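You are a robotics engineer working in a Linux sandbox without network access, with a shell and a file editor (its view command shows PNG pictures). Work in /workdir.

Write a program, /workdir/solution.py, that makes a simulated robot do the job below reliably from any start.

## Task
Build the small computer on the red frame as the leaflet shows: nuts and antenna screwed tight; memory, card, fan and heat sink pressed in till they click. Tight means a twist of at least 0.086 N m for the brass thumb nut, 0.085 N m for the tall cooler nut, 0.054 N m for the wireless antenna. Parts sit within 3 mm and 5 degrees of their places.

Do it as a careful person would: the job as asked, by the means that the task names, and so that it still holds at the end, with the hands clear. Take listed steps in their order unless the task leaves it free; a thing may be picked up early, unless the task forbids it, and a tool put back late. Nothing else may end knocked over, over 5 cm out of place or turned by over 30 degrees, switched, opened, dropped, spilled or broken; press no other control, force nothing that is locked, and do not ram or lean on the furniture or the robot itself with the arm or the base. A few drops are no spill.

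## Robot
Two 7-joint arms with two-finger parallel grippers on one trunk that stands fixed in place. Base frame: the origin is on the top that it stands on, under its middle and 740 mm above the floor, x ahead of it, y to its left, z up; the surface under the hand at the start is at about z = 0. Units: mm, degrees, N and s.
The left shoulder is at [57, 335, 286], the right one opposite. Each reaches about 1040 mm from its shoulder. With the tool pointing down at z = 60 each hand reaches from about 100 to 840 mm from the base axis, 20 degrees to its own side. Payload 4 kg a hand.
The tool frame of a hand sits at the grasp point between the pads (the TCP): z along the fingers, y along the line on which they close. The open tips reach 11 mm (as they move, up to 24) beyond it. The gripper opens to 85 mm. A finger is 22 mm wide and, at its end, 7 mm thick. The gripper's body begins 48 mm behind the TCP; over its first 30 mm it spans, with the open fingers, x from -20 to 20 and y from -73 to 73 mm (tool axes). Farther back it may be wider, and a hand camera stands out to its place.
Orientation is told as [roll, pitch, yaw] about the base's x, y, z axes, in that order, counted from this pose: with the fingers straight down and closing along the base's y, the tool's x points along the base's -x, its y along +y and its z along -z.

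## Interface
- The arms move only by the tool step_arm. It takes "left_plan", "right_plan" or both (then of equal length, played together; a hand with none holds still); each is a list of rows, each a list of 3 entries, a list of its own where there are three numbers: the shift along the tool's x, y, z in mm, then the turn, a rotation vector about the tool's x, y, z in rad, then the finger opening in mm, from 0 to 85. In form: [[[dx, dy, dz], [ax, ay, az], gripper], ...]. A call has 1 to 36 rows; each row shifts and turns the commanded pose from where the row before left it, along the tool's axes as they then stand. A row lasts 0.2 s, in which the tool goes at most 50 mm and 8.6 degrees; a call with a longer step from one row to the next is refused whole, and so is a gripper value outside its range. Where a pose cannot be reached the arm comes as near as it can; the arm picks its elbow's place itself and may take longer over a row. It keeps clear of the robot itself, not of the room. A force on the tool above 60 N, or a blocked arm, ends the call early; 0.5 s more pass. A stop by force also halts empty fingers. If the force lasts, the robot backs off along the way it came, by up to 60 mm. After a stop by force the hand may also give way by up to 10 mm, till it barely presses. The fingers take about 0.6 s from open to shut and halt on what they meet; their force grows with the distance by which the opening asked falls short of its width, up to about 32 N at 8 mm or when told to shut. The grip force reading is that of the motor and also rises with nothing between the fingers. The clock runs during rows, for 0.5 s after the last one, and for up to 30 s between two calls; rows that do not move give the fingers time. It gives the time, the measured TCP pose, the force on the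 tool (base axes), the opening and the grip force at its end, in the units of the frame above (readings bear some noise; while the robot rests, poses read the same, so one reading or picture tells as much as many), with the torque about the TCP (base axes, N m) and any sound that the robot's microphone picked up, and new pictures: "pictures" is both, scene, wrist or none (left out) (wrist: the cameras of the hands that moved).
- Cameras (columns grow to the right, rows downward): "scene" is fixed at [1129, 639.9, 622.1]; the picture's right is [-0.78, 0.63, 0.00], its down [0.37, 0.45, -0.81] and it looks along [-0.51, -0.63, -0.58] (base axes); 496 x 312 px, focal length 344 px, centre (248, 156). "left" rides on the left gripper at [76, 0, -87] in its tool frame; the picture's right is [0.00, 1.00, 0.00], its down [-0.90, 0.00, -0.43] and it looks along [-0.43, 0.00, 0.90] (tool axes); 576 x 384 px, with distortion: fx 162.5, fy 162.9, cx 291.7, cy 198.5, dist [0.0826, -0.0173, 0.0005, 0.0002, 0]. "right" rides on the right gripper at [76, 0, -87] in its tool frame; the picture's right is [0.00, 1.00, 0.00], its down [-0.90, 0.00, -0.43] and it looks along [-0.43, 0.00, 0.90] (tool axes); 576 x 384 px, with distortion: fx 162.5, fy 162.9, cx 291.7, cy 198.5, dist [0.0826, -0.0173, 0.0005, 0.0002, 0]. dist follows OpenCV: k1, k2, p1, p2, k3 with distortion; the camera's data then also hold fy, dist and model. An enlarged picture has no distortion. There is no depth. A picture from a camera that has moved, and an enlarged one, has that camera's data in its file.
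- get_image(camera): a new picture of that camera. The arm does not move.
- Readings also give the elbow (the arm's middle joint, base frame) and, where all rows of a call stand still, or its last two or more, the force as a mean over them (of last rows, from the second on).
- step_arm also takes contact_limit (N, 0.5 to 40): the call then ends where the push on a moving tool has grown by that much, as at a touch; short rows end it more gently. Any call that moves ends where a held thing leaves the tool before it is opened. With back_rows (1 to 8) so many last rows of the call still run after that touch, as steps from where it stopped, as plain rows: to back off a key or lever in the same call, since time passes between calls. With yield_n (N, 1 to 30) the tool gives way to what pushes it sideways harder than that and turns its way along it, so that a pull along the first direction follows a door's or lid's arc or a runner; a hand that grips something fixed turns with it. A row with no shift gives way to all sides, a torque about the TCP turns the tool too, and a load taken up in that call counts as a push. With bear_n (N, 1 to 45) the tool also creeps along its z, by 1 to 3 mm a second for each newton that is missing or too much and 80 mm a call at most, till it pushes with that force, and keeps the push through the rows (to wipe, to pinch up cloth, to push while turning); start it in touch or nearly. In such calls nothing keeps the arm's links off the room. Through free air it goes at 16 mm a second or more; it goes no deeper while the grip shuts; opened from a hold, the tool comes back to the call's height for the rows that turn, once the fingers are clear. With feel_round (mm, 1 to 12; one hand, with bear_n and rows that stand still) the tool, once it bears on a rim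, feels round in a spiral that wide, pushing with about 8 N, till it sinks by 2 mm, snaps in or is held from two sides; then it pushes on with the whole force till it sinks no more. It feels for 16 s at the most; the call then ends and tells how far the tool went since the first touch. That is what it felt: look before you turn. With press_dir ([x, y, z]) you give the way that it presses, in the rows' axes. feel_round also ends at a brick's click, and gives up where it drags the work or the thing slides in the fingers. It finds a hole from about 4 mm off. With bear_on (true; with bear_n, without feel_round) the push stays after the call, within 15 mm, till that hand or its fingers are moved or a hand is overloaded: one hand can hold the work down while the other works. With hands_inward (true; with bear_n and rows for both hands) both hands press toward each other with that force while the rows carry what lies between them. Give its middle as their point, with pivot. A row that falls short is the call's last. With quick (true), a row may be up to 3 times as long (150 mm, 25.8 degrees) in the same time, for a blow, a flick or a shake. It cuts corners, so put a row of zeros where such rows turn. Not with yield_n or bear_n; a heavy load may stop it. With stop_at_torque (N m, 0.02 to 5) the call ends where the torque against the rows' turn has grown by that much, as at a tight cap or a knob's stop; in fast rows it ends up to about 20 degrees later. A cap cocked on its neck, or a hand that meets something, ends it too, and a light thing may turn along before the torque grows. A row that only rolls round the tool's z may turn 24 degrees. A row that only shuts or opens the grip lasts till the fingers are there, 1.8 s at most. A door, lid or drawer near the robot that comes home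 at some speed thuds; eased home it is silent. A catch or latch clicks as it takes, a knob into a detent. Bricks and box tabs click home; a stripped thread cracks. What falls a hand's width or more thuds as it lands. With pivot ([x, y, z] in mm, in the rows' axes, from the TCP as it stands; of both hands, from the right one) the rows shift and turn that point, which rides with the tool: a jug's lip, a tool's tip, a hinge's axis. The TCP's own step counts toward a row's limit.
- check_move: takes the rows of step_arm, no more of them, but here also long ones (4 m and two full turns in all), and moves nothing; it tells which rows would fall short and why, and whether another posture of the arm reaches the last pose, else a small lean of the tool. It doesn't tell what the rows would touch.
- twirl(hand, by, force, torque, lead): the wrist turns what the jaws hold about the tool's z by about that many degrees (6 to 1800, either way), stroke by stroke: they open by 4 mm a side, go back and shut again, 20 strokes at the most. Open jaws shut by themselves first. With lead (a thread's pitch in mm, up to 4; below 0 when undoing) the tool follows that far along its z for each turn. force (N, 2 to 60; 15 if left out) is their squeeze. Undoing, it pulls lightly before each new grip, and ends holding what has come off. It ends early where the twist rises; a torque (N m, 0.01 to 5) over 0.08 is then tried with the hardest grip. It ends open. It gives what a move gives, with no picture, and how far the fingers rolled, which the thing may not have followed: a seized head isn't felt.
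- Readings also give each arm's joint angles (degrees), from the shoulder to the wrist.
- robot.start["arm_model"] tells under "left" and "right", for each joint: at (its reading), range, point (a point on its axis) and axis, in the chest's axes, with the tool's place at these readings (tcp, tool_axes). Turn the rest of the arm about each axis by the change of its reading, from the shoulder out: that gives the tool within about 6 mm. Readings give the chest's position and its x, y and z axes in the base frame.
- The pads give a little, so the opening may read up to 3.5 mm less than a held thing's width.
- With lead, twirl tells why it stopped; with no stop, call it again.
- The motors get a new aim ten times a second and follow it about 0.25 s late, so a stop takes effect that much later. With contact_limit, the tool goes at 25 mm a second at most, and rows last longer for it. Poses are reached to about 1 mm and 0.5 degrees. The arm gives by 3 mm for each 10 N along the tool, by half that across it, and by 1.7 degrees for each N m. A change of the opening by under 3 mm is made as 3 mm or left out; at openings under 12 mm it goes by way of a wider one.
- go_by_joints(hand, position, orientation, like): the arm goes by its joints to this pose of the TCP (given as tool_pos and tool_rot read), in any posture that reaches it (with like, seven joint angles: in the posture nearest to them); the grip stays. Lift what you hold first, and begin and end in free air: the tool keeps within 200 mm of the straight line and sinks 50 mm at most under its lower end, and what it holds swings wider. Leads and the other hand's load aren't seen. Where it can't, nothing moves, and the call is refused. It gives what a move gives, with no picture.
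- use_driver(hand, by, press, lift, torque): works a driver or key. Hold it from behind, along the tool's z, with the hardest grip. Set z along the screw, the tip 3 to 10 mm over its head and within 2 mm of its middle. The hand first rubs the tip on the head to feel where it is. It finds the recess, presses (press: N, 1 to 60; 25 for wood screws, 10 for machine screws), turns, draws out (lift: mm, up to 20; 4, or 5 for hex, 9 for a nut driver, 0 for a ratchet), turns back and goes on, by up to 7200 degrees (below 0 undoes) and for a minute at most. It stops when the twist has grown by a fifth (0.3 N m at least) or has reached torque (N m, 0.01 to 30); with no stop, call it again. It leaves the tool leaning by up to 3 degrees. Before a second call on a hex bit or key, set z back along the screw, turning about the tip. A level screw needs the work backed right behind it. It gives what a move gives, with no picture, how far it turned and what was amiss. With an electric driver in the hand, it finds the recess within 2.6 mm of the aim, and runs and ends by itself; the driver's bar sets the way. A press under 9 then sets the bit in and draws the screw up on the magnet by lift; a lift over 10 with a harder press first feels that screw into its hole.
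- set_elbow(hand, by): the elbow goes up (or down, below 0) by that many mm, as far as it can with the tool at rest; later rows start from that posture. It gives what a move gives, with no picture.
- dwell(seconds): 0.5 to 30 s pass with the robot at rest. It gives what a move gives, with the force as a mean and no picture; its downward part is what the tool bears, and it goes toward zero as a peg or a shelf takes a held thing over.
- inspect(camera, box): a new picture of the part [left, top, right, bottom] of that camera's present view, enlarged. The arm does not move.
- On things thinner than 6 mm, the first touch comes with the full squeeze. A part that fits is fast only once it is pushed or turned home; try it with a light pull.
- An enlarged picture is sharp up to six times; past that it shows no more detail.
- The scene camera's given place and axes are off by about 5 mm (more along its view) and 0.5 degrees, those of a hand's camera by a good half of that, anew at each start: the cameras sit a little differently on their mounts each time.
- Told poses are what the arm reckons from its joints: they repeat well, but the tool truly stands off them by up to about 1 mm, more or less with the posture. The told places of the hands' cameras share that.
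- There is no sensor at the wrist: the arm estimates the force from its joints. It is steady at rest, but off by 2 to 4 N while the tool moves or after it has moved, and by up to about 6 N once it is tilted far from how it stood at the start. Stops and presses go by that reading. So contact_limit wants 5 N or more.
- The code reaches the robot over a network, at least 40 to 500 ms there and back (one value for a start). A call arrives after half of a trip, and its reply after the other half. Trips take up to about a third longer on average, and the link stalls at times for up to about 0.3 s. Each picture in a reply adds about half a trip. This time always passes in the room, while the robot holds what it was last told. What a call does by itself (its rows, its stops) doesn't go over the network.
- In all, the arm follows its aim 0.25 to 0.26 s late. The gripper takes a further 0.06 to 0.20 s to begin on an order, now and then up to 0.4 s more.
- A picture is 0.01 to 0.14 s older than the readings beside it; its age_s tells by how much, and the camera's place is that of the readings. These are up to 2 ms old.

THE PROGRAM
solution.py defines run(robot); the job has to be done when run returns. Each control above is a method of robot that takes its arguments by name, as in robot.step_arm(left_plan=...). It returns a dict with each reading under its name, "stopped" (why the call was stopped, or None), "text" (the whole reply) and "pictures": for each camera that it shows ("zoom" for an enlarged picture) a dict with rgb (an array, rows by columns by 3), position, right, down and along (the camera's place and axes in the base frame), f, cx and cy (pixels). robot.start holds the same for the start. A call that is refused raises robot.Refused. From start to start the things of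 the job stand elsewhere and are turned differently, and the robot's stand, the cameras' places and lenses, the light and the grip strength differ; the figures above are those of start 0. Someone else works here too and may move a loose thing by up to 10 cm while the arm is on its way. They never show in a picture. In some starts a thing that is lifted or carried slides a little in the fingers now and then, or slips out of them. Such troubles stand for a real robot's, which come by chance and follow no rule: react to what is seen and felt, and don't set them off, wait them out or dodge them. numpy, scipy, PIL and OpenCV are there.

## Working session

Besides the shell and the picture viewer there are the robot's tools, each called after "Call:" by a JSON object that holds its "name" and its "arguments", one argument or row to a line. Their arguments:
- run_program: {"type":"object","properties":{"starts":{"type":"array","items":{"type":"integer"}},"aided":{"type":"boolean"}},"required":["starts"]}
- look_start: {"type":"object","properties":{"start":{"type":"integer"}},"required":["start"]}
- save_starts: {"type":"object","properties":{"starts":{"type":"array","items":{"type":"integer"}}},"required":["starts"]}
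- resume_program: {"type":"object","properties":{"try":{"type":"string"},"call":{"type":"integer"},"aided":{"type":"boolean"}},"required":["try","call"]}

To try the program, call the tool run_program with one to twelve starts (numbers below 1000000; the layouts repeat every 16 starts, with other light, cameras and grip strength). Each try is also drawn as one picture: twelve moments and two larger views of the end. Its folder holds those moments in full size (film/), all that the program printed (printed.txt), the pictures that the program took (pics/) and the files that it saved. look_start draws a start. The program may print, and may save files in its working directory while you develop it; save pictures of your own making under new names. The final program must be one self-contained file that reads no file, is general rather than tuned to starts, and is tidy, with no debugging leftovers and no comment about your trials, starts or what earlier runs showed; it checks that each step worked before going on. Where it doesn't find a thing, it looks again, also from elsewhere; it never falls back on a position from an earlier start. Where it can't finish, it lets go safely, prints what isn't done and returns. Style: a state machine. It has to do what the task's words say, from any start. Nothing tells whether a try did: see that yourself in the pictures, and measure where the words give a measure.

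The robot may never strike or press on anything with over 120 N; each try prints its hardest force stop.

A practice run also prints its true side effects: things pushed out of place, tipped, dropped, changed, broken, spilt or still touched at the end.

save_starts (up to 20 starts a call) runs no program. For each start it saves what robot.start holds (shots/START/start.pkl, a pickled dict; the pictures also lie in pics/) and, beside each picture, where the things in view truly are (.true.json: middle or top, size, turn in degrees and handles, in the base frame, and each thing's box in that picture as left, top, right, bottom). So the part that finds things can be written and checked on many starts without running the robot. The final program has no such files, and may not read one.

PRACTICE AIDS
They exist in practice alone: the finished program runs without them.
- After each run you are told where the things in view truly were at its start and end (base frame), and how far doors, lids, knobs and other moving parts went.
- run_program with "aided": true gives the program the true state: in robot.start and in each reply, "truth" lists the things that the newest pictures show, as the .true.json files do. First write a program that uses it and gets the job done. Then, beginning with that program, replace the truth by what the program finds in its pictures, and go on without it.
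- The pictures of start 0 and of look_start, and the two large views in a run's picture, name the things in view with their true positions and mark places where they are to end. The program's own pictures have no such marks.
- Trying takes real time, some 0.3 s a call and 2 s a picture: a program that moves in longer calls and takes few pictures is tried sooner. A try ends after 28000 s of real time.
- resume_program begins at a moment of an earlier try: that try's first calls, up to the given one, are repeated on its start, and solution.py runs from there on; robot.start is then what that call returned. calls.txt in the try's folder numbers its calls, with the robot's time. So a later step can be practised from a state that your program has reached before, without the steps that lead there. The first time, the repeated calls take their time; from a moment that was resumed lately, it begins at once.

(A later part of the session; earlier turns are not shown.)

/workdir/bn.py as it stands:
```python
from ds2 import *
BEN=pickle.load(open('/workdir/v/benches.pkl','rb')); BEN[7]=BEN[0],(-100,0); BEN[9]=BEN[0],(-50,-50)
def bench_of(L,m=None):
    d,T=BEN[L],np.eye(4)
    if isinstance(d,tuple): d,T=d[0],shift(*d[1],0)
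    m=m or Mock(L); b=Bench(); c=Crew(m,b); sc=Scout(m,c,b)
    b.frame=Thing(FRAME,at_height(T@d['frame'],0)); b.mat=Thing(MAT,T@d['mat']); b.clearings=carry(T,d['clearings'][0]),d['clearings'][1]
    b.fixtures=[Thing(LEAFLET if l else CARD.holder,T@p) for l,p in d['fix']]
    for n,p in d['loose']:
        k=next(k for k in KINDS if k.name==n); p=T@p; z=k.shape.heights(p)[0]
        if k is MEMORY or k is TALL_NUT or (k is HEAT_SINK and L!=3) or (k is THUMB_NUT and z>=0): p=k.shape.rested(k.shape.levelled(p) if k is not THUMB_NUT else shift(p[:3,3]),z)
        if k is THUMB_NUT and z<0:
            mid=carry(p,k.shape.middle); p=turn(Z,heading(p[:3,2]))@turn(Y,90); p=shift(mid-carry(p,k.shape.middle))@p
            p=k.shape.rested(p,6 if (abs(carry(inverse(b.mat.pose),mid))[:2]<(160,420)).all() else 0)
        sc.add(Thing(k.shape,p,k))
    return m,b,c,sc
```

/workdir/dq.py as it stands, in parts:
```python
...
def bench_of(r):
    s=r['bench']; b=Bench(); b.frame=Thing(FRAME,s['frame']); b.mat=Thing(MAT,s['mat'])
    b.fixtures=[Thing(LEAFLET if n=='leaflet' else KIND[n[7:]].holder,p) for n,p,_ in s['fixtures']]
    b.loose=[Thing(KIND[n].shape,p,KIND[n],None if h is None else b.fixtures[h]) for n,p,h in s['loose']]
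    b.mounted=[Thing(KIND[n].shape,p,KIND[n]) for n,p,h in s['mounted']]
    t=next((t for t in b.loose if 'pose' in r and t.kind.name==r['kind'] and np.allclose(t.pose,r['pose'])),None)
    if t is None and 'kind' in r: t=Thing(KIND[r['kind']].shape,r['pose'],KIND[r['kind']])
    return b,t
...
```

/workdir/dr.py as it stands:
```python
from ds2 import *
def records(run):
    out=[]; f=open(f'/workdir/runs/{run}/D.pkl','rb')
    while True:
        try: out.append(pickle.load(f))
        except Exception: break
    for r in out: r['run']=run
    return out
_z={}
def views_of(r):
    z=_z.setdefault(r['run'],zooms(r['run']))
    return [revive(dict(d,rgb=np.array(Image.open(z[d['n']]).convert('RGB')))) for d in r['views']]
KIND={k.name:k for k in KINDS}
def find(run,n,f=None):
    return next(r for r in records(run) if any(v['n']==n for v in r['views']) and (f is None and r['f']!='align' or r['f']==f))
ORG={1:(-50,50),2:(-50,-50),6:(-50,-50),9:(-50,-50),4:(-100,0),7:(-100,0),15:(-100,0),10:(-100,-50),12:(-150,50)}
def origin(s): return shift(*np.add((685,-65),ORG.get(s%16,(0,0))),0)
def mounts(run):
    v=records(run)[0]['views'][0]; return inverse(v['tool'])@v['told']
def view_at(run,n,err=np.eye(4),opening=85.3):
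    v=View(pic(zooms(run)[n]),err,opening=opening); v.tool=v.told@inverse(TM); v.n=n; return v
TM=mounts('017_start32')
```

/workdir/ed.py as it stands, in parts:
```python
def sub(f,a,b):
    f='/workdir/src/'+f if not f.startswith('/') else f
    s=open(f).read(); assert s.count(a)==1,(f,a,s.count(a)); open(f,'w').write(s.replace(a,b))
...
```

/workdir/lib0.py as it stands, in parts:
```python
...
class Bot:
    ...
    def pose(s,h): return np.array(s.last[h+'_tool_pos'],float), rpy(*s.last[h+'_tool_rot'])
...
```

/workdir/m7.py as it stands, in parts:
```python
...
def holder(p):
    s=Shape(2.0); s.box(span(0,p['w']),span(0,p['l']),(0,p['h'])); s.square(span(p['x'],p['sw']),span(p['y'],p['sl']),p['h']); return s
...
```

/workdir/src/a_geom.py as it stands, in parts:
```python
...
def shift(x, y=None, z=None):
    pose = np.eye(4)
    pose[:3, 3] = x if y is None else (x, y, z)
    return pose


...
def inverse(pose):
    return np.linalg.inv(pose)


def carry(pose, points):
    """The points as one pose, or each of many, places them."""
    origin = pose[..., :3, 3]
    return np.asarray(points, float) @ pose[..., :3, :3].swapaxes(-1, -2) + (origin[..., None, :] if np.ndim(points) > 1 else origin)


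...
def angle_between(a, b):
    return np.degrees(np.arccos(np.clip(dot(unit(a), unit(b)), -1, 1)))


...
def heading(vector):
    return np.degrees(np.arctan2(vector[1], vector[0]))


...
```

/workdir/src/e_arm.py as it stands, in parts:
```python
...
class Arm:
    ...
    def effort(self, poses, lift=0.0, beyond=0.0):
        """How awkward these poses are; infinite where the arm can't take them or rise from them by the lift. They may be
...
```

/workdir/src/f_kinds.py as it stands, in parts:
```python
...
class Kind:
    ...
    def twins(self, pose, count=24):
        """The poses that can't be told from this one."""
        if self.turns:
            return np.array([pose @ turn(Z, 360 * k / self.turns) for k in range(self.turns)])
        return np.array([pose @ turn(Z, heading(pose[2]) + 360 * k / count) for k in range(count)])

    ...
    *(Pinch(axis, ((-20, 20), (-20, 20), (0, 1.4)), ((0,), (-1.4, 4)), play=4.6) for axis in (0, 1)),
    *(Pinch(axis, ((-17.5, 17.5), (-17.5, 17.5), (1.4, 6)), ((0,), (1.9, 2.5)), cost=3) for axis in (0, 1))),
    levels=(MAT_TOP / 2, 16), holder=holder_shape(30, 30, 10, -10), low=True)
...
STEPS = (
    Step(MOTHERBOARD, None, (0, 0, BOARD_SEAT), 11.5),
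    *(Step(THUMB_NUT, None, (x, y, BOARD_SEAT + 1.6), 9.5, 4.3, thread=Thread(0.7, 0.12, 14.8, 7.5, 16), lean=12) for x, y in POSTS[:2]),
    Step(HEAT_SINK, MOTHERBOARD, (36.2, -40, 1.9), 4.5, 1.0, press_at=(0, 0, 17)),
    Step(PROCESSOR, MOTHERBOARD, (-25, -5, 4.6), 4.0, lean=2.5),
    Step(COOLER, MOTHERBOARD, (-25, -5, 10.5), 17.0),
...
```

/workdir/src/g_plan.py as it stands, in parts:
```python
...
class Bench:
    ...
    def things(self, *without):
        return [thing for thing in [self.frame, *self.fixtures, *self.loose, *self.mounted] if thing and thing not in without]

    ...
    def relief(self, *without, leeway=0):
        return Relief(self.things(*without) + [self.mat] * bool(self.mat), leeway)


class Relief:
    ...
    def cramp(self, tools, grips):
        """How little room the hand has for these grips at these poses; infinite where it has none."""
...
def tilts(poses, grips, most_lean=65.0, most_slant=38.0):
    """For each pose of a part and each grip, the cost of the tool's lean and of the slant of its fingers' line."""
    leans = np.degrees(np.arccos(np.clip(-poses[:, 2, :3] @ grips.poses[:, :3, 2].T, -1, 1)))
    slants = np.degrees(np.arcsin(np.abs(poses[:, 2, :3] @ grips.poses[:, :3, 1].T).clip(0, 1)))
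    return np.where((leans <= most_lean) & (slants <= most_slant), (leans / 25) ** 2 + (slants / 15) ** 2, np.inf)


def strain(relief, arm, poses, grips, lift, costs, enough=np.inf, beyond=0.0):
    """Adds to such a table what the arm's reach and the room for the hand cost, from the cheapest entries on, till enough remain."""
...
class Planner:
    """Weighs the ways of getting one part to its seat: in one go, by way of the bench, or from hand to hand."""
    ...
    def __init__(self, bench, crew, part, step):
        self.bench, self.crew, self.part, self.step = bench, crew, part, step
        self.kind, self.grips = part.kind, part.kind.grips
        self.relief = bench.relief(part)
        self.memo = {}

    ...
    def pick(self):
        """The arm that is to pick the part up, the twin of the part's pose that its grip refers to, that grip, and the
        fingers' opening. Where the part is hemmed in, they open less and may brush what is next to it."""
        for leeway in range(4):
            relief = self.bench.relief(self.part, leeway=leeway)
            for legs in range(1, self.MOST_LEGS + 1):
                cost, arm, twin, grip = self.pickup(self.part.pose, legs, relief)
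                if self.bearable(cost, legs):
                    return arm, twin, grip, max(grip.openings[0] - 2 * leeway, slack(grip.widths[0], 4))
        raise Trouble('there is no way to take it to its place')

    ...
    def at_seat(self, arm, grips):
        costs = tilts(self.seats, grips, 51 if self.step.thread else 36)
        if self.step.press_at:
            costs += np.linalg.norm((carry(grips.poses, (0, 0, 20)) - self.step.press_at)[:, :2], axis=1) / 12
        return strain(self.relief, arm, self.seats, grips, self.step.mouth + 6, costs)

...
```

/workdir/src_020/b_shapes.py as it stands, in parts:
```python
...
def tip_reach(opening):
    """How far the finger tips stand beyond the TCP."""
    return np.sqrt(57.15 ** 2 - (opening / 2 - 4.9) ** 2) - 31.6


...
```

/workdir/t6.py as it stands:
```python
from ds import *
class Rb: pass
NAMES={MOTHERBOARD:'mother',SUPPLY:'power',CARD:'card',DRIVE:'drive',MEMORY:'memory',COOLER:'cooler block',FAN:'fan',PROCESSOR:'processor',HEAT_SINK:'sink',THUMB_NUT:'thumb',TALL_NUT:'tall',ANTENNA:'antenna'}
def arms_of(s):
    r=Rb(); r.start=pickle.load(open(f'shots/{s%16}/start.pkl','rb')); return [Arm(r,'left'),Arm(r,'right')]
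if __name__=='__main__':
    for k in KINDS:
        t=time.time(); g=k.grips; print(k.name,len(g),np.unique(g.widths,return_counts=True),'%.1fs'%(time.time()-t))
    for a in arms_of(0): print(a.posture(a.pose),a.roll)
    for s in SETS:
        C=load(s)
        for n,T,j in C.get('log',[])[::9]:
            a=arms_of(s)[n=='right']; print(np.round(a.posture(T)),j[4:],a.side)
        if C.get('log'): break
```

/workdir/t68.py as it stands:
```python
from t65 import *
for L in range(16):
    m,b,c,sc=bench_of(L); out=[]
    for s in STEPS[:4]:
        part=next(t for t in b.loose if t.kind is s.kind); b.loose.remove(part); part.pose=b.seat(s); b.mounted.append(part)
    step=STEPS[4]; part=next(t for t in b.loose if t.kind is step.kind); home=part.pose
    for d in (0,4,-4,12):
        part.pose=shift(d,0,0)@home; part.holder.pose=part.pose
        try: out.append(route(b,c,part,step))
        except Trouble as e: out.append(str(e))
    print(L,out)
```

```bash
cd /workdir && cat ds2.py | head -20; cat > t69.py <<'EOF'
from t65 import *
for L,d in ((5,0),(11,0),(1,0),(0,0),(0,12)):
    m,b,c,sc=bench_of(L)
    for s in STEPS[:4]:
        part=next(t for t in b.loose if t.kind is s.kind); b.loose.remove(part); part.pose=b.seat(s); b.mounted.append(part)
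    step=STEPS[4]; part=next(t for t in b.loose if t.kind is step.kind); part.pose=shift(d,0,0)@part.pose; part.holder.pose=part.pose
    P=Planner(b,c,part,step); g=P.grips
    print('L',L,d,'cpu',part.pose[:3,3].round(1),'yaw',round(heading(part.pose[:3,0]),1),'seat',b.seat(step)[:3,3].round(1),'board',b.mounted[0].pose[:3,3].round(1))
    up=np.flatnonzero((g.poses[:,2,2]<-0.99))
    for arm in c.arms:
        seat=P.at_seat(arm,g).min(0)
        tw=part.kind.twins(part.pose)
        pk=strain(P.relief,arm,tw,g,16,tilts(tw,g),beyond=7).min(0)
        for i in up:
            if g.widths[i]>38 and (np.isfinite(seat[i]) or np.isfinite(pk[i])):
                tip=carry(g.poses[i],tip_reach(g.widths[i])*Z)
                print('  ',arm.name,i,'w',g.widths[i],'close',g.poses[i][:3,1].round(1),'lean %.0f'%angle_between(g.poses[i][:3,2],-Z),'tip',tip[2].round(1),'gcost %.2f seat %.2f pick %.2f'%(g.costs[i],seat[i],pk[i]))
EOF
OMP_NUM_THREADS=1 python3 t69.py 2>&1 | head -150
```

```text
from mock import *
import resource,os
def rss(): return round(resource.getrusage(0).ru_maxrss/1e3)
def pic(f):
    d=json.load(open(f[:-4]+'.json')); d['rgb']=np.array(Image.open(f).convert('RGB')); return d
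def zooms(run): return sorted(f for f in glob.glob(f'/workdir/runs/{run}/pics/*_zoom.png'))
FULL=[17,18,19,20,22,24,28,30,31]
def survey_set(s,run='016'):
    """bench with frame, scout, 30 views"""
    m=Mock(s); m.start['pictures']={n:pic(f'/workdir/runs/{run}_start{s}/pics/000_{n}.png') for n in('left','right','scene')}
    b=Bench(); c=Crew(m,b); sc=Scout(m,c,b); fs=zooms(f'{run}_start{s}'); cache=f'/workdir/v/cal{s}.pkl'; views=[]
    cal=pickle.load(open(cache,'rb')) if os.path.exists(cache) else {}
    if not cal: sc.find_frame(); fr=b.frame.pose
    for k,a in enumerate(c.arms):
        if a.name not in cal:
            vs=[a.view_of(pic(f)) for f in fs[20*k:20*k+5]]; cal[a.name]=calibrate(fr,vs[:4],vs[4]); fr=cal[a.name][1]
        a.mount_error=cal[a.name][0]; b.frame=Thing(FRAME,cal[a.name][1]); views+=[a.view_of(pic(f)) for f in fs[20*k+5:20*k+20]]
    pickle.dump(cal,open(cache,'wb')); return b,sc,views
from t6 import NAMES
def shot_truth(s):
L 5 0 cpu [779.1 369.5  16. ] yaw 0.3 seat [658.7 -69.8  28.6] board [683.7 -64.8  24. ]
   left 40 w 40.0 close [1. 0. 0.] lean 5 tip -1.4 gcost 0.02 seat inf pick 0.37
   left 41 w 40.0 close [1. 0. 0.] lean 0 tip -1.4 gcost 0.00 seat inf pick 0.28
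   left 42 w 40.0 close [1. 0. 0.] lean 5 tip -1.4 gcost 0.02 seat inf pick 0.29
   left 154 w 40.0 close [-1. -0.  0.] lean 5 tip -1.4 gcost 0.02 seat inf pick 0.37
   left 155 w 40.0 close [-1. -0.  0.] lean 0 tip -1.4 gcost 0.00 seat inf pick 0.28
   left 156 w 40.0 close [-1. -0. -0.] lean 5 tip -1.4 gcost 0.02 seat inf pick 0.29
   right 42 w 40.0 close [1. 0. 0.] lean 5 tip -1.4 gcost 0.02 seat 1.34 pick inf
   right 156 w 40.0 close [-1. -0. -0.] lean 5 tip -1.4 gcost 0.02 seat 1.37 pick inf
L 11 0 cpu [779.8 372.4  16. ] yaw 0.1 seat [660.6 -68.6  28.6] board [685.5 -63.5  24. ]
   left 40 w 40.0 close [1. 0. 0.] lean 5 tip -1.4 gcost 0.02 seat inf pick 0.62
   left 41 w 40.0 close [1. 0. 0.] lean 0 tip -1.4 gcost 0.00 seat inf pick 0.51
   left 42 w 40.0 close [1. 0. 0.] lean 5 tip -1.4 gcost 0.02 seat inf pick 0.51
   left 154 w 40.0 close [-1. -0.  0.] lean 5 tip -1.4 gcost 0.02 seat inf pick 0.62
   left 155 w 40.0 close [-1. -0.  0.] lean 0 tip -1.4 gcost 0.00 seat inf pick 0.51
   left 156 w 40.0 close [-1. -0. -0.] lean 5 tip -1.4 gcost 0.02 seat inf pick 0.51
   right 42 w 40.0 close [1. 0. 0.] lean 5 tip -1.4 gcost 0.02 seat 1.34 pick inf
   right 156 w 40.0 close [-1. -0. -0.] lean 5 tip -1.4 gcost 0.02 seat 1.37 pick inf
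L 1 0 cpu [728.8 421.5  16. ] yaw -0.5 seat [610.3 -19.9  28.6] board [635.3 -15.   24. ]
   left 42 w 40.0 close [1. 0. 0.] lean 5 tip -1.4 gcost 0.02 seat 1.61 pick inf
   left 156 w 40.0 close [-1. -0. -0.] lean 5 tip -1.4 gcost 0.02 seat 1.34 pick inf
   left 370 w 40.0 close [ 0. -1.  0.] lean 5 tip -1.4 gcost 0.02 seat inf pick 0.04
   left 371 w 40.0 close [ 0. -1.  0.] lean 0 tip -1.4 gcost 0.00 seat inf pick 0.00
   left 372 w 40.0 close [ 0. -1. -0.] lean 5 tip -1.4 gcost 0.02 seat inf pick 0.11
   right 42 w 40.0 close [1. 0. 0.] lean 5 tip -1.4 gcost 0.02 seat 1.34 pick inf
   right 156 w 40.0 close [-1. -0. -0.] lean 5 tip -1.4 gcost 0.02 seat 1.43 pick inf
L 0 0 cpu [779.4 369.8  16. ] yaw 0.5 seat [659.9 -69.8  28.6] board [684.8 -64.8  24. ]
   left 40 w 40.0 close [1. 0. 0.] lean 5 tip -1.4 gcost 0.02 seat 1.67 pick 0.56
   left 41 w 40.0 close [1. 0. 0.] lean 0 tip -1.4 gcost 0.00 seat inf pick 0.46
   left 42 w 40.0 close [1. 0. 0.] lean 5 tip -1.4 gcost 0.02 seat inf pick 0.48
   left 154 w 40.0 close [-1. -0.  0.] lean 5 tip -1.4 gcost 0.02 seat 1.48 pick 0.56
   left 155 w 40.0 close [-1. -0.  0.] lean 0 tip -1.4 gcost 0.00 seat inf pick 0.46
   left 156 w 40.0 close [-1. -0. -0.] lean 5 tip -1.4 gcost 0.02 seat inf pick 0.48
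   right 40 w 40.0 close [1. 0. 0.] lean 5 tip -1.4 gcost 0.02 seat 1.34 pick inf
   right 41 w 40.0 close [1. 0. 0.] lean 0 tip -1.4 gcost 0.00 seat 1.30 pick inf
   right 42 w 40.0 close [1. 0. 0.] lean 5 tip -1.4 gcost 0.02 seat 1.34 pick inf
   right 154 w 40.0 close [-1. -0.  0.] lean 5 tip -1.4 gcost 0.02 seat 1.46 pick inf
   right 155 w 40.0 close [-1. -0.  0.] lean 0 tip -1.4 gcost 0.00 seat 1.38 pick inf
   right 156 w 40.0 close [-1. -0. -0.] lean 5 tip -1.4 gcost 0.02 seat 1.37 pick inf
L 0 12 cpu [791.4 369.8  16. ] yaw 0.5 seat [659.9 -69.8  28.6] board [684.8 -64.8  24. ]
   left 40 w 40.0 close [1. 0. 0.] lean 5 tip -1.4 gcost 0.02 seat 1.67 pick inf
   left 154 w 40.0 close [-1. -0.  0.] lean 5 tip -1.4 gcost 0.02 seat 1.48 pick inf
   right 40 w 40.0 close [1. 0. 0.] lean 5 tip -1.4 gcost 0.02 seat 1.34 pick inf
   right 41 w 40.0 close [1. 0. 0.] lean 0 tip -1.4 gcost 0.00 seat 1.30 pick inf
   right 42 w 40.0 close [1. 0. 0.] lean 5 tip -1.4 gcost 0.02 seat 1.34 pick inf
   right 154 w 40.0 close [-1. -0.  0.] lean 5 tip -1.4 gcost 0.02 seat 1.46 pick inf
   right 155 w 40.0 close [-1. -0.  0.] lean 0 tip -1.4 gcost 0.00 seat 1.38 pick inf
   right 156 w 40.0 close [-1. -0. -0.] lean 5 tip -1.4 gcost 0.02 seat 1.37 pick inf
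```

```bash
cd /workdir && cat > t70.py <<'EOF'
from t65 import *
for L in range(16):
    m,b,c,sc=bench_of(L)
    for s in STEPS[:4]:
        part=next(t for t in b.loose if t.kind is s.kind); b.loose.remove(part); part.pose=b.seat(s); b.mounted.append(part)
    step=STEPS[4]; part=next(t for t in b.loose if t.kind is step.kind)
    near=[]
    for t in b.things(part,part.holder):
        pts=carry(inverse(part.pose)@t.pose,t.shape.points); d=np.linalg.norm(pts[:,:2],axis=1)
        if d.min()<110: near.append((t.kind.name if t.kind else 'fix',(carry(inverse(part.pose),t.middle)).round().tolist(),'top %.0f'%pts[:,2].max(),'d%.0f'%d.min()))
    P=Planner(b,c,part,step); g=P.grips; tw=part.kind.twins(part.pose); out=[]
    for lee in range(3):
        R=b.relief(part,leeway=lee)
        out.append(R.cramp(tw[0]@g.poses[[40,41,42,154,155,156]],g[[40,41,42,154,155,156]]).round(1).tolist())
    print(L,part.pose[:3,3].round(),near,out,c.arms[0].effort(tw[0]@g.poses[[40,41,42,154,155,156]],16,7).round(1))
EOF
OMP_NUM_THREADS=1 python3 t70.py 2>&1 | head -150
```

```text
Traceback (most recent call last):
  File "/workdir/t70.py", line 10, in <module>
    if d.min()<110: near.append((t.kind.name if t.kind else 'fix',(carry(inverse(part.pose),t.middle)).round().tolist(),'top %.0f'%pts[:,2].max(),'d%.0f'%d.min()))
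       ~~~~~^^
ValueError: zero-size array to reduction operation minimum which has no identity
```

```bash
cd /workdir && sed -i 's/pts=carry(inverse(part.pose)@t.pose,t.shape.points)/pts=carry(inverse(part.pose)@t.pose,t.shape.points if len(t.shape.points) else box_corners(t.shape.bounds))/' t70.py && OMP_NUM_THREADS=1 python3 t70.py 2>&1 | head -150
```

```text
0 [779. 370.  16.] [('power supply', [-30.0, -69.0, 10.0], 'top 30', 'd43')] [[0.0, 0.0, 0.0, 0.0, 0.0, 0.0], [0.0, 0.0, 0.0, 0.0, 0.0, 0.0], [0.0, 0.0, 0.0, 0.0, 0.0, 0.0]] [0.5 0.5 0.4 0.5 0.5 0.4]
1 [729. 422.  16.] [('power supply', [-101.0, 14.0, 10.0], 'top 30', 'd52')] [[inf, inf, inf, inf, inf, inf], [inf, inf, 1.1, inf, inf, 1.1], [inf, inf, 0.5, inf, inf, 0.5]] [0. 0. 0. 0. 0. 0.]
2 [730. 321.  16.] [('power supply', [-30.0, -70.0, 10.0], 'top 30', 'd44')] [[0.0, 0.0, 0.0, 0.0, 0.0, 0.0], [0.0, 0.0, 0.0, 0.0, 0.0, 0.0], [0.0, 0.0, 0.0, 0.0, 0.0, 0.0]] [0. 0. 0. 0. 0. 0.]
3 [780. 369.  16.] [('power supply', [-103.0, 22.0, 10.0], 'top 30', 'd64')] [[0.0, 0.0, 0.0, 0.0, 0.0, 0.0], [0.0, 0.0, 0.0, 0.0, 0.0, 0.0], [0.0, 0.0, 0.0, 0.0, 0.0, 0.0]] [0.5 0.5 0.4 0.5 0.5 0.4]
4 [681. 371.  16.] [('power supply', [-30.0, -70.0, 10.0], 'top 30', 'd43')] [[0.0, 0.0, 0.0, 0.0, 0.0, 0.0], [0.0, 0.0, 0.0, 0.0, 0.0, 0.0], [0.0, 0.0, 0.0, 0.0, 0.0, 0.0]] [0. 0. 0. 0. 0. 0.]
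5 [779. 370.  16.] [('power supply', [-30.0, -69.0, 10.0], 'top 30', 'd43')] [[0.0, 0.0, 0.0, 0.0, 0.0, 0.0], [0.0, 0.0, 0.0, 0.0, 0.0, 0.0], [0.0, 0.0, 0.0, 0.0, 0.0, 0.0]] [0.3 0.3 0.2 0.3 0.3 0.2]
6 [731. 322.  16.] [('power supply', [-29.0, -70.0, 10.0], 'top 30', 'd43')] [[0.0, 0.0, 0.0, 0.0, 0.0, 0.0], [0.0, 0.0, 0.0, 0.0, 0.0, 0.0], [0.0, 0.0, 0.0, 0.0, 0.0, 0.0]] [0. 0. 0. 0. 0. 0.]
7 [679. 370.  16.] [('power supply', [-30.0, -69.0, 10.0], 'top 30', 'd43')] [[0.0, 0.0, 0.0, 0.0, 0.0, 0.0], [0.0, 0.0, 0.0, 0.0, 0.0, 0.0], [0.0, 0.0, 0.0, 0.0, 0.0, 0.0]] [0. 0. 0. 0. 0. 0.]
8 [778. 371.  16.] [('power supply', [-104.0, -42.0, 10.0], 'top 30', 'd62')] [[0.0, 0.0, 0.0, 0.0, 0.0, 0.0], [0.0, 0.0, 0.0, 0.0, 0.0, 0.0], [0.0, 0.0, 0.0, 0.0, 0.0, 0.0]] [0.5 0.5 0.4 0.5 0.5 0.4]
9 [729. 320.  16.] [('power supply', [-30.0, -69.0, 10.0], 'top 30', 'd43')] [[0.0, 0.0, 0.0, 0.0, 0.0, 0.0], [0.0, 0.0, 0.0, 0.0, 0.0, 0.0], [0.0, 0.0, 0.0, 0.0, 0.0, 0.0]] [0. 0. 0. 0. 0. 0.]
10 [679. 320.  16.] [('power supply', [6.0, -91.0, 10.0], 'top 30', 'd63')] [[0.0, 0.0, 0.0, 0.0, 0.0, 0.0], [0.0, 0.0, 0.0, 0.0, 0.0, 0.0], [0.0, 0.0, 0.0, 0.0, 0.0, 0.0]] [0. 0. 0. 0. 0. 0.]
11 [780. 372.  16.] [('power supply', [-29.0, -70.0, 10.0], 'top 30', 'd43')] [[0.0, 0.0, 0.0, 0.0, 0.0, 0.0], [0.0, 0.0, 0.0, 0.0, 0.0, 0.0], [0.0, 0.0, 0.0, 0.0, 0.0, 0.0]] [0.6 0.5 0.5 0.6 0.5 0.5]
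12 [630. 420.  16.] [('power supply', [-31.0, -69.0, 10.0], 'top 30', 'd43')] [[0.0, 0.0, 0.0, 0.0, 0.0, 0.0], [0.0, 0.0, 0.0, 0.0, 0.0, 0.0], [0.0, 0.0, 0.0, 0.0, 0.0, 0.0]] [0. 0. 0. 0. 0. 0.]
13 [778. 374.  16.] [('power supply', [-30.0, -70.0, 10.0], 'top 30', 'd43')] [[0.0, 0.0, 0.0, 0.0, 0.0, 0.0], [0.0, 0.0, 0.0, 0.0, 0.0, 0.0], [0.0, 0.0, 0.0, 0.0, 0.0, 0.0]] [0.5 0.4 0.4 0.5 0.4 0.4]
14 [781. 372.  16.] [('power supply', [-86.0, 24.0, 10.0], 'top 30', 'd63')] [[0.0, 0.0, 0.0, 0.0, 0.0, 0.0], [0.0, 0.0, 0.0, 0.0, 0.0, 0.0], [0.0, 0.0, 0.0, 0.0, 0.0, 0.0]] [0.6 0.6 0.5 0.6 0.6 0.5]
15 [681. 371.  16.] [('power supply', [-30.0, -70.0, 10.0], 'top 30', 'd43')] [[0.0, 0.0, 0.0, 0.0, 0.0, 0.0], [0.0, 0.0, 0.0, 0.0, 0.0, 0.0], [0.0, 0.0, 0.0, 0.0, 0.0, 0.0]] [0. 0. 0. 0. 0. 0.]
```

```bash
cd /workdir && cat > e3.py <<'EOF'
from ed import *
sub('g_plan.py',"        self.relief = bench.relief(part)\n","        self.relief = bench.relief(part, leeway=int(self.kind.low))\n")
sub('g_plan.py',"for leeway in range(4):","for leeway in range(self.kind.low, 4):")
sub('f_kinds.py',"((0,), (1.9, 2.5)), cost=3)","((0,), (1.9, 2.5)), cost=4)")
EOF
PYTHONPATH=/workdir python3 e3.py && ./build.sh && OMP_NUM_THREADS=1 python3 t68.py
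```

```text
0 ['L5/w40>s5 ', 'L5/w40>s5 ', 'L5/w40>s5 ', 'L5/w35>s5 ']
1 ['L5/w40>s5 ', 'L5/w40>s5 ', 'L0/w35>s0 ', 'L0/w40>s0 ']
2 ['L5/w40>s5 ', 'L5/w40>s5 ', 'L5/w40>s5 ', 'L5/w40>s5 ']
3 ['L5/w40>s5 ', 'L5/w40>s5 ', 'L5/w40>s5 ', 'L5/w35>s5 ']
4 ['L0/w40>s0 ', 'L0/w40>s0 ', 'L0/w40>s0 ', 'L0/w40>s0 ']
5 ['L5/w40>s5 ', 'L5/w40>s5 ', 'L5/w40>s5 ', 'L5/w40>s5 ']
6 ['L5/w40>s5 ', 'L5/w40>s5 ', 'L5/w40>s5 ', 'L5/w40>s5 ']
7 ['L0/w40>s0 ', 'L0/w40>s0 ', 'L0/w40>s0 ', 'L0/w40>s0 ']
8 ['L5/w40>s5 ', 'L5/w40>s5 ', 'L5/w40>s5 ', 'L5/w35>s5 ']
9 ['L5/w40>s5 ', 'L5/w40>s5 ', 'L5/w40>s5 ', 'L5/w40>s5 ']
10 ['L0/w40>s0 ', 'L0/w40>s0 ', 'L0/w40>s0 ', 'L0/w40>s0 ']
11 ['L5/w40>s5 ', 'L5/w40>s5 ', 'L5/w40>s5 ', 'L5/w35>s5 ']
12 ['L0/w40>s0 ', 'L0/w40>s0 ', 'L0/w40>s0 ', 'L0/w40>s0 ']
13 ['L5/w40>s5 ', 'L5/w40>s5 ', 'L5/w40>s5 ', 'L5/w35>s5 ']
14 ['L5/w40>s5 ', 'L5/w35>s5 ', 'L5/w40>s5 ', 'L5/w35>s5 ']
15 ['L0/w40>s0 ', 'L0/w40>s0 ', 'L0/w40>s0 ', 'L0/w40>s0 ']
```

```bash
cd /workdir && cat lg.py; cat dq.py; cat t52.py; cat t63.py; grep -n "CPU\|processor" runs/020_start67/log.txt | head -60
```

```text
import sys,re
# lg.py run from_pattern_or_call to_call [all]
f=sys.argv[1]; a=int(sys.argv[2]) if len(sys.argv)>2 else 0; b=int(sys.argv[3]) if len(sys.argv)>3 else 9999; mode=sys.argv[4] if len(sys.argv)>4 else 'n'
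import glob
f=glob.glob('/workdir/runs/*%s'%f)[-1] if '/' not in f else f
n=0
for l in open(f+'/log.txt'):
    l=l.rstrip()
    m=re.match(r'#(\d+)',l)
    if m: n=int(m.group(1))
    if not a<=n<=b or 'inspect' in l: continue
    if l.startswith('  CAND') and mode!='a': l=l[:150]
    if m and mode!='a':
        if mode=='q' and not re.search('stopped|heard|REFUSED|twirl',l): continue
        if mode=='n' and not re.search("stopped|heard|REFUSED|twirl|{| 3  ",l): continue
    if mode=='q' and re.match(r'== (choose|carry|let_go|mount|locate|pick)',l): continue
    l=l.replace('the force on the tool changed by as much as was asked','touch').replace(' (left hand)','').replace(' (right hand)','').replace("{'contact_limit': ",'cl').replace('step_ ','').replace('stopped in row','STOP').replace(', ',' ').replace('shown-pose','sp').replace('the twist at the wrist rose to the torque asked for','TIGHT')
    l=re.sub(r' real \d+','',l); l=re.sub(r' +',' ',l).replace('[ ','[').replace('. ',' ').replace('.]',']')
    print(l[:230])
from dr import *
RUNS=[f'017_start{s}' for s in (32,34,35,37,41,44,45)]
def raw_view(run,n,err=np.eye(4),opening=85.3,tones=None,anchor=0):
    p=pic(zooms(run)[n]); p['position']=np.add(p['position'],anchor); v=View(p,err,tones,opening=opening); v.tool=v.told@inverse(Arm.MOUNT); v.n=n; return v
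def cal(run,fresh=False):
    f=f'/workdir/v/cal_{run}.pkl'
    if fresh or not os.path.exists(f):
        s=int(run.split('start')[1]); out=[]
        for k in (0,1):
            vs=[raw_view(run,20*k+i) for i in range(5)]; c=calibrate(origin(s),vs[:4],vs[4]); out.append((*c,tone_curves(vs[:4]),carry(origin(s),FRAME.middle)-carry(c[1],FRAME.middle)))
        pickle.dump(out,open(f,'wb'))
    return pickle.load(open(f,'rb'))
_arm={}
def new_views(r):
    run=r['run']
    if run<'017': return views_of(r)
    if run not in _arm:
        _arm[run]=[m[1] for m in re.findall(r'#(\d+) t\d+ inspect (l|r)',open(f'/workdir/runs/{run}/log.txt').read())]
    cs=[cal(run)['lr'.index(_arm[run][d['n']])] for d in r['views']]
    return [raw_view(run,d['n'],c[0],d['opening'],*c[3:]) for d,c in zip(r['views'],cs)]
def bench_of(r):
    s=r['bench']; b=Bench(); b.frame=Thing(FRAME,s['frame']); b.mat=Thing(MAT,s['mat'])
    b.fixtures=[Thing(LEAFLET if n=='leaflet' else KIND[n[7:]].holder,p) for n,p,_ in s['fixtures']]
    b.loose=[Thing(KIND[n].shape,p,KIND[n],None if h is None else b.fixtures[h]) for n,p,h in s['loose']]
    b.mounted=[Thing(KIND[n].shape,p,KIND[n]) for n,p,h in s['mounted']]
    t=next((t for t in b.loose if 'pose' in r and t.kind.name==r['kind'] and np.allclose(t.pose,r['pose'])),None)
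    if t is None and 'kind' in r: t=Thing(KIND[r['kind']].shape,r['pose'],KIND[r['kind']])
    return b,t
TRUE_NAMES={MOTHERBOARD:'mother',SUPPLY:'power',CARD:'card',DRIVE:'drive',MEMORY:'memory',COOLER:'cooler block',FAN:'fan',PROCESSOR:'processor',HEAT_SINK:'sink',THUMB_NUT:'thumb',TALL_NUT:'tall',ANTENNA:'antenna'}
def truth_of(r,kind,pose):
    m=carry(pose,kind.shape.middle); ts=[t for t in r['truth'] if TRUE_NAMES[kind] in t['name']]
    return min(ts,key=lambda t:np.linalg.norm(m-t['centre'])) if ts else None
def err_of(r,kind,pose):
    t=truth_of(r,kind,pose)
    if t is None: return None
    n=kind.turns; yaw=wrapped((heading(pose[:3,0])-t['yaw']+90)*n)/n if n else 0
    return np.r_[(carry(pose,kind.shape.middle)-t['centre'])[:2],kind.shape.heights(pose)[0]-t['foot_top_z'][0],yaw,angle_between(pose[:3,2],Z),t['tilt']]
if __name__=='__main__':
    print(Arm.MOUNT)
    for run in RUNS:
        for e,F,sup,*_ in cal(run,True): print(re.sub(' +',' ',f'{run} err {G(e)} frame {G(inverse(origin(int(run[9:])))@F)} {sup:.2f}'))
from dq import *
ims=[]
for a in sys.argv[2:]:
    s,n,*box=a.split(':'); run=f'{sys.argv[1]}_start{s}'; im=np.array(Image.open(zooms(run)[int(n)]).convert('RGB'))
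    x0,y0,w=map(int,box) if box else (0,0,im.shape[1]); im=im[y0:y0+w*2//3,x0:x0+w]
    ims.append(np.uint8(255*(cv2.resize(im,(780,520),interpolation=cv2.INTER_CUBIC)/255)**.7))
sheet(ims,2)
from dq import *
ims=[]
for a in sys.argv[2:]:
    s,n=a.split(':'); run=f'{sys.argv[1]}_start{s}'; r=find(run,int(n)); v=[v for v in views_of(r) if v.n==int(n)][0]; k=KIND[r['kind']]
    out=r['out']
    if r['f']=='follow': out=v.tool@out
    im=overlay(v,[(k.shape,out)],sc=1.4,col=(255,0,255)); ims.append(np.uint8(255*(im/255)**.7)); print(a,r['f'],r.get('ok'),truth_of(r,k,out),carry(out,k.shape.middle))
sheet(ims,2)
72:  CAND processor [('0.82', [781.0, 371.0, 19.0], 'err [0.7 0.6] foot'), ('0.39', [774.0, 377.0, 7.0], 'err [-6.3  7.1] fo'), ('0.37', [777.0, 356.0, 22.0], 'err [ -2.9 -14.3] ')]
360:== choose processor t695 real 1056
361:== locate processor t695 real 1056
367:  MATCH processor True pic 86 0.98 [780.  370.1  18.6] err [-0.   0.1] foot -0.4 yaw +0.1 tilt 0/0
368:== pick processor t708 real 1066
385:== carry processor t730 real 1088
386:== line_up processor t730 real 1089
389:== set_back processor t735 real 1093 it slipped out of the fingers
390:== recover processor t735 real 1093
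395:== locate processor t738 real 1097
400:  MATCH processor False pic 91 -0.41 [706.2  98.4  17.9] err [-11.8 -37.6] foot +8.6 yaw -3.4 tilt 1/42
405:  CAND processor [('0.63', [767.0, -32.0, 51.0], 'err [  48.9 -167.7'), ('0.63', [654.0, 21.0, 47.0], 'err [ -64.3 -115.4'), ('0.63', [753.0, -27.0, 48.0], 'err [  35.3 -162.5'), ('0.62', [717.0, 132.0, 19.0], 'err [-0.7 -3.5] fo')]
411:  MATCH processor False pic 95 -0.06 [766.9 -31.7  51.1] err [  48.9 -167.7] foot +22.9 yaw -104.6 tilt 87/42
417:  MATCH processor False pic 97 0.12 [653.7  20.6  46.9] err [ -64.3 -115.4] foot +20.3 yaw -3.0 tilt 74/42
418:== set_back processor t785 real 1143 it is gone from where it was
419:== recover processor t785 real 1143
420:== survey processor t785 real 1143
462:  CAND processor [('0.77', [638.0, 18.0, 46.0], 'err [ -80.3 -118.4'), ('0.75', [605.0, -57.0, 45.0], 'err [-113.5 -193. '), ('0.72', [614.0, -81.0, 45.0], 'err [-104.4 -217.1'), ('0.72', [630.0, -76.0, 47.0], 'err [ -88.5 -212.4')]
468:  MATCH processor False pic 129 0.15 [637.7  17.6  46.3] err [ -80.3 -118.4] foot +20.2 yaw +168.4 tilt 92/42
474:  MATCH processor False pic 131 0.11 [604.5 -57.   44.8] err [-113.5 -193. ] foot +17.2 yaw -113.7 tilt 87/42
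479:  MATCH processor False pic 133 0.03 [613.6 -81.1  45.3] err [-104.4 -217.1] foot +18.4 yaw +84.9 tilt 87/42
484:  MATCH processor False pic 135 0.03 [629.5 -76.4  46.5] err [ -88.5 -212.4] foot +18.7 yaw +85.1 tilt 88/42
485:== choose processor t876 real 1238
486:== set_back processor t876 real 1238 it is nowhere to be seen
487:== recover processor t876 real 1238
488:== survey processor t876 real 1238
531:  CAND processor [('0.80', [712.0, 19.0, 52.0], 'err [  -5.6 -117.5'), ('0.79', [689.0, 19.0, 49.0], 'err [ -28.7 -117.3'), ('0.77', [687.0, -57.0, 45.0], 'err [ -31.2 -193.3'), ('0.73', [638.0, -75.0, 47.0], 'err [ -80.5 -211.4')]
537:  MATCH processor False pic 167 0.15 [712.4  18.5  51.5] err [  -5.6 -117.5] foot +22.5 yaw -3.5 tilt 83/42
542:  MATCH processor False pic 169 0.10 [689.3  18.7  48.7] err [ -28.7 -117.3] foot +22.3 yaw -4.5 tilt 84/42
548:  MATCH processor False pic 171 0.08 [637.5 -75.4  46.8] err [ -80.5 -211.4] foot +20.6 yaw +172.5 tilt 88/42
549:== choose processor t961 real 1329
550:== set_back processor t961 real 1329 it is nowhere to be seen
551:== recover processor t961 real 1329
552:== survey processor t961 real 1329
595:  CAND processor [('0.74', [614.0, -57.0, 45.0], 'err [-103.6 -192.7'), ('0.73', [620.0, -37.0, 45.0], 'err [ -98.3 -173.4'), ('0.71', [642.0, -30.0, 42.0], 'err [ -75.7 -166.4'), ('0.71', [697.0, -13.0, 45.0], 'err [ -21.  -149.1')]
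600:  MATCH processor False pic 203 -0.02 [614.4 -56.7  44.9] err [-103.6 -192.7] foot +17.9 yaw +83.9 tilt 85/42
605:  MATCH processor False pic 205 -0.14 [619.7 -37.4  45. ] err [ -98.3 -173.4] foot +18.3 yaw +167.7 tilt 96/42
610:  MATCH processor False pic 207 -0.05 [697.  -13.1  44.7] err [ -21.  -149.1] foot +16.8 yaw +11.6 tilt 88/42
611:== choose processor t1046 real 1426
612:== set_back processor t1046 real 1426 it is nowhere to be seen
613:== recover processor t1046 real 1426
614:== survey processor t1046 real 1426
657:  CAND processor [('0.80', [728.0, -66.0, 47.0], 'err [  10.1 -202.5'), ('0.79', [647.0, 15.0, 47.0], 'err [ -71.  -121.1'), ('0.79', [690.0, 15.0, 45.0], 'err [ -27.8 -121.2'), ('0.78', [725.0, 14.0, 49.0], 'err [   6.6 -122.4')]
662:  MATCH processor False pic 239 -0.12 [728.1 -66.5  46.9] err [  10.1 -202.5] foot +20.6 yaw +84.7 tilt 96/42
668:  MATCH processor False pic 241 0.15 [647.   14.9  47.2] err [ -71.  -121.1] foot +18.4 yaw -19.8 tilt 86/42
673:  MATCH processor False pic 243 0.15 [690.2  14.8  45.4] err [ -27.8 -121.2] foot +18.4 yaw -4.9 tilt 89/42
678:  MATCH processor False pic 245 0.14 [724.6  13.6  48.5] err [   6.6 -122.4] foot +21.7 yaw -133.3 tilt 87/42
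679:== choose processor t1143 real 1531
680:== set_back processor t1143 real 1531 it is nowhere to be seen
```

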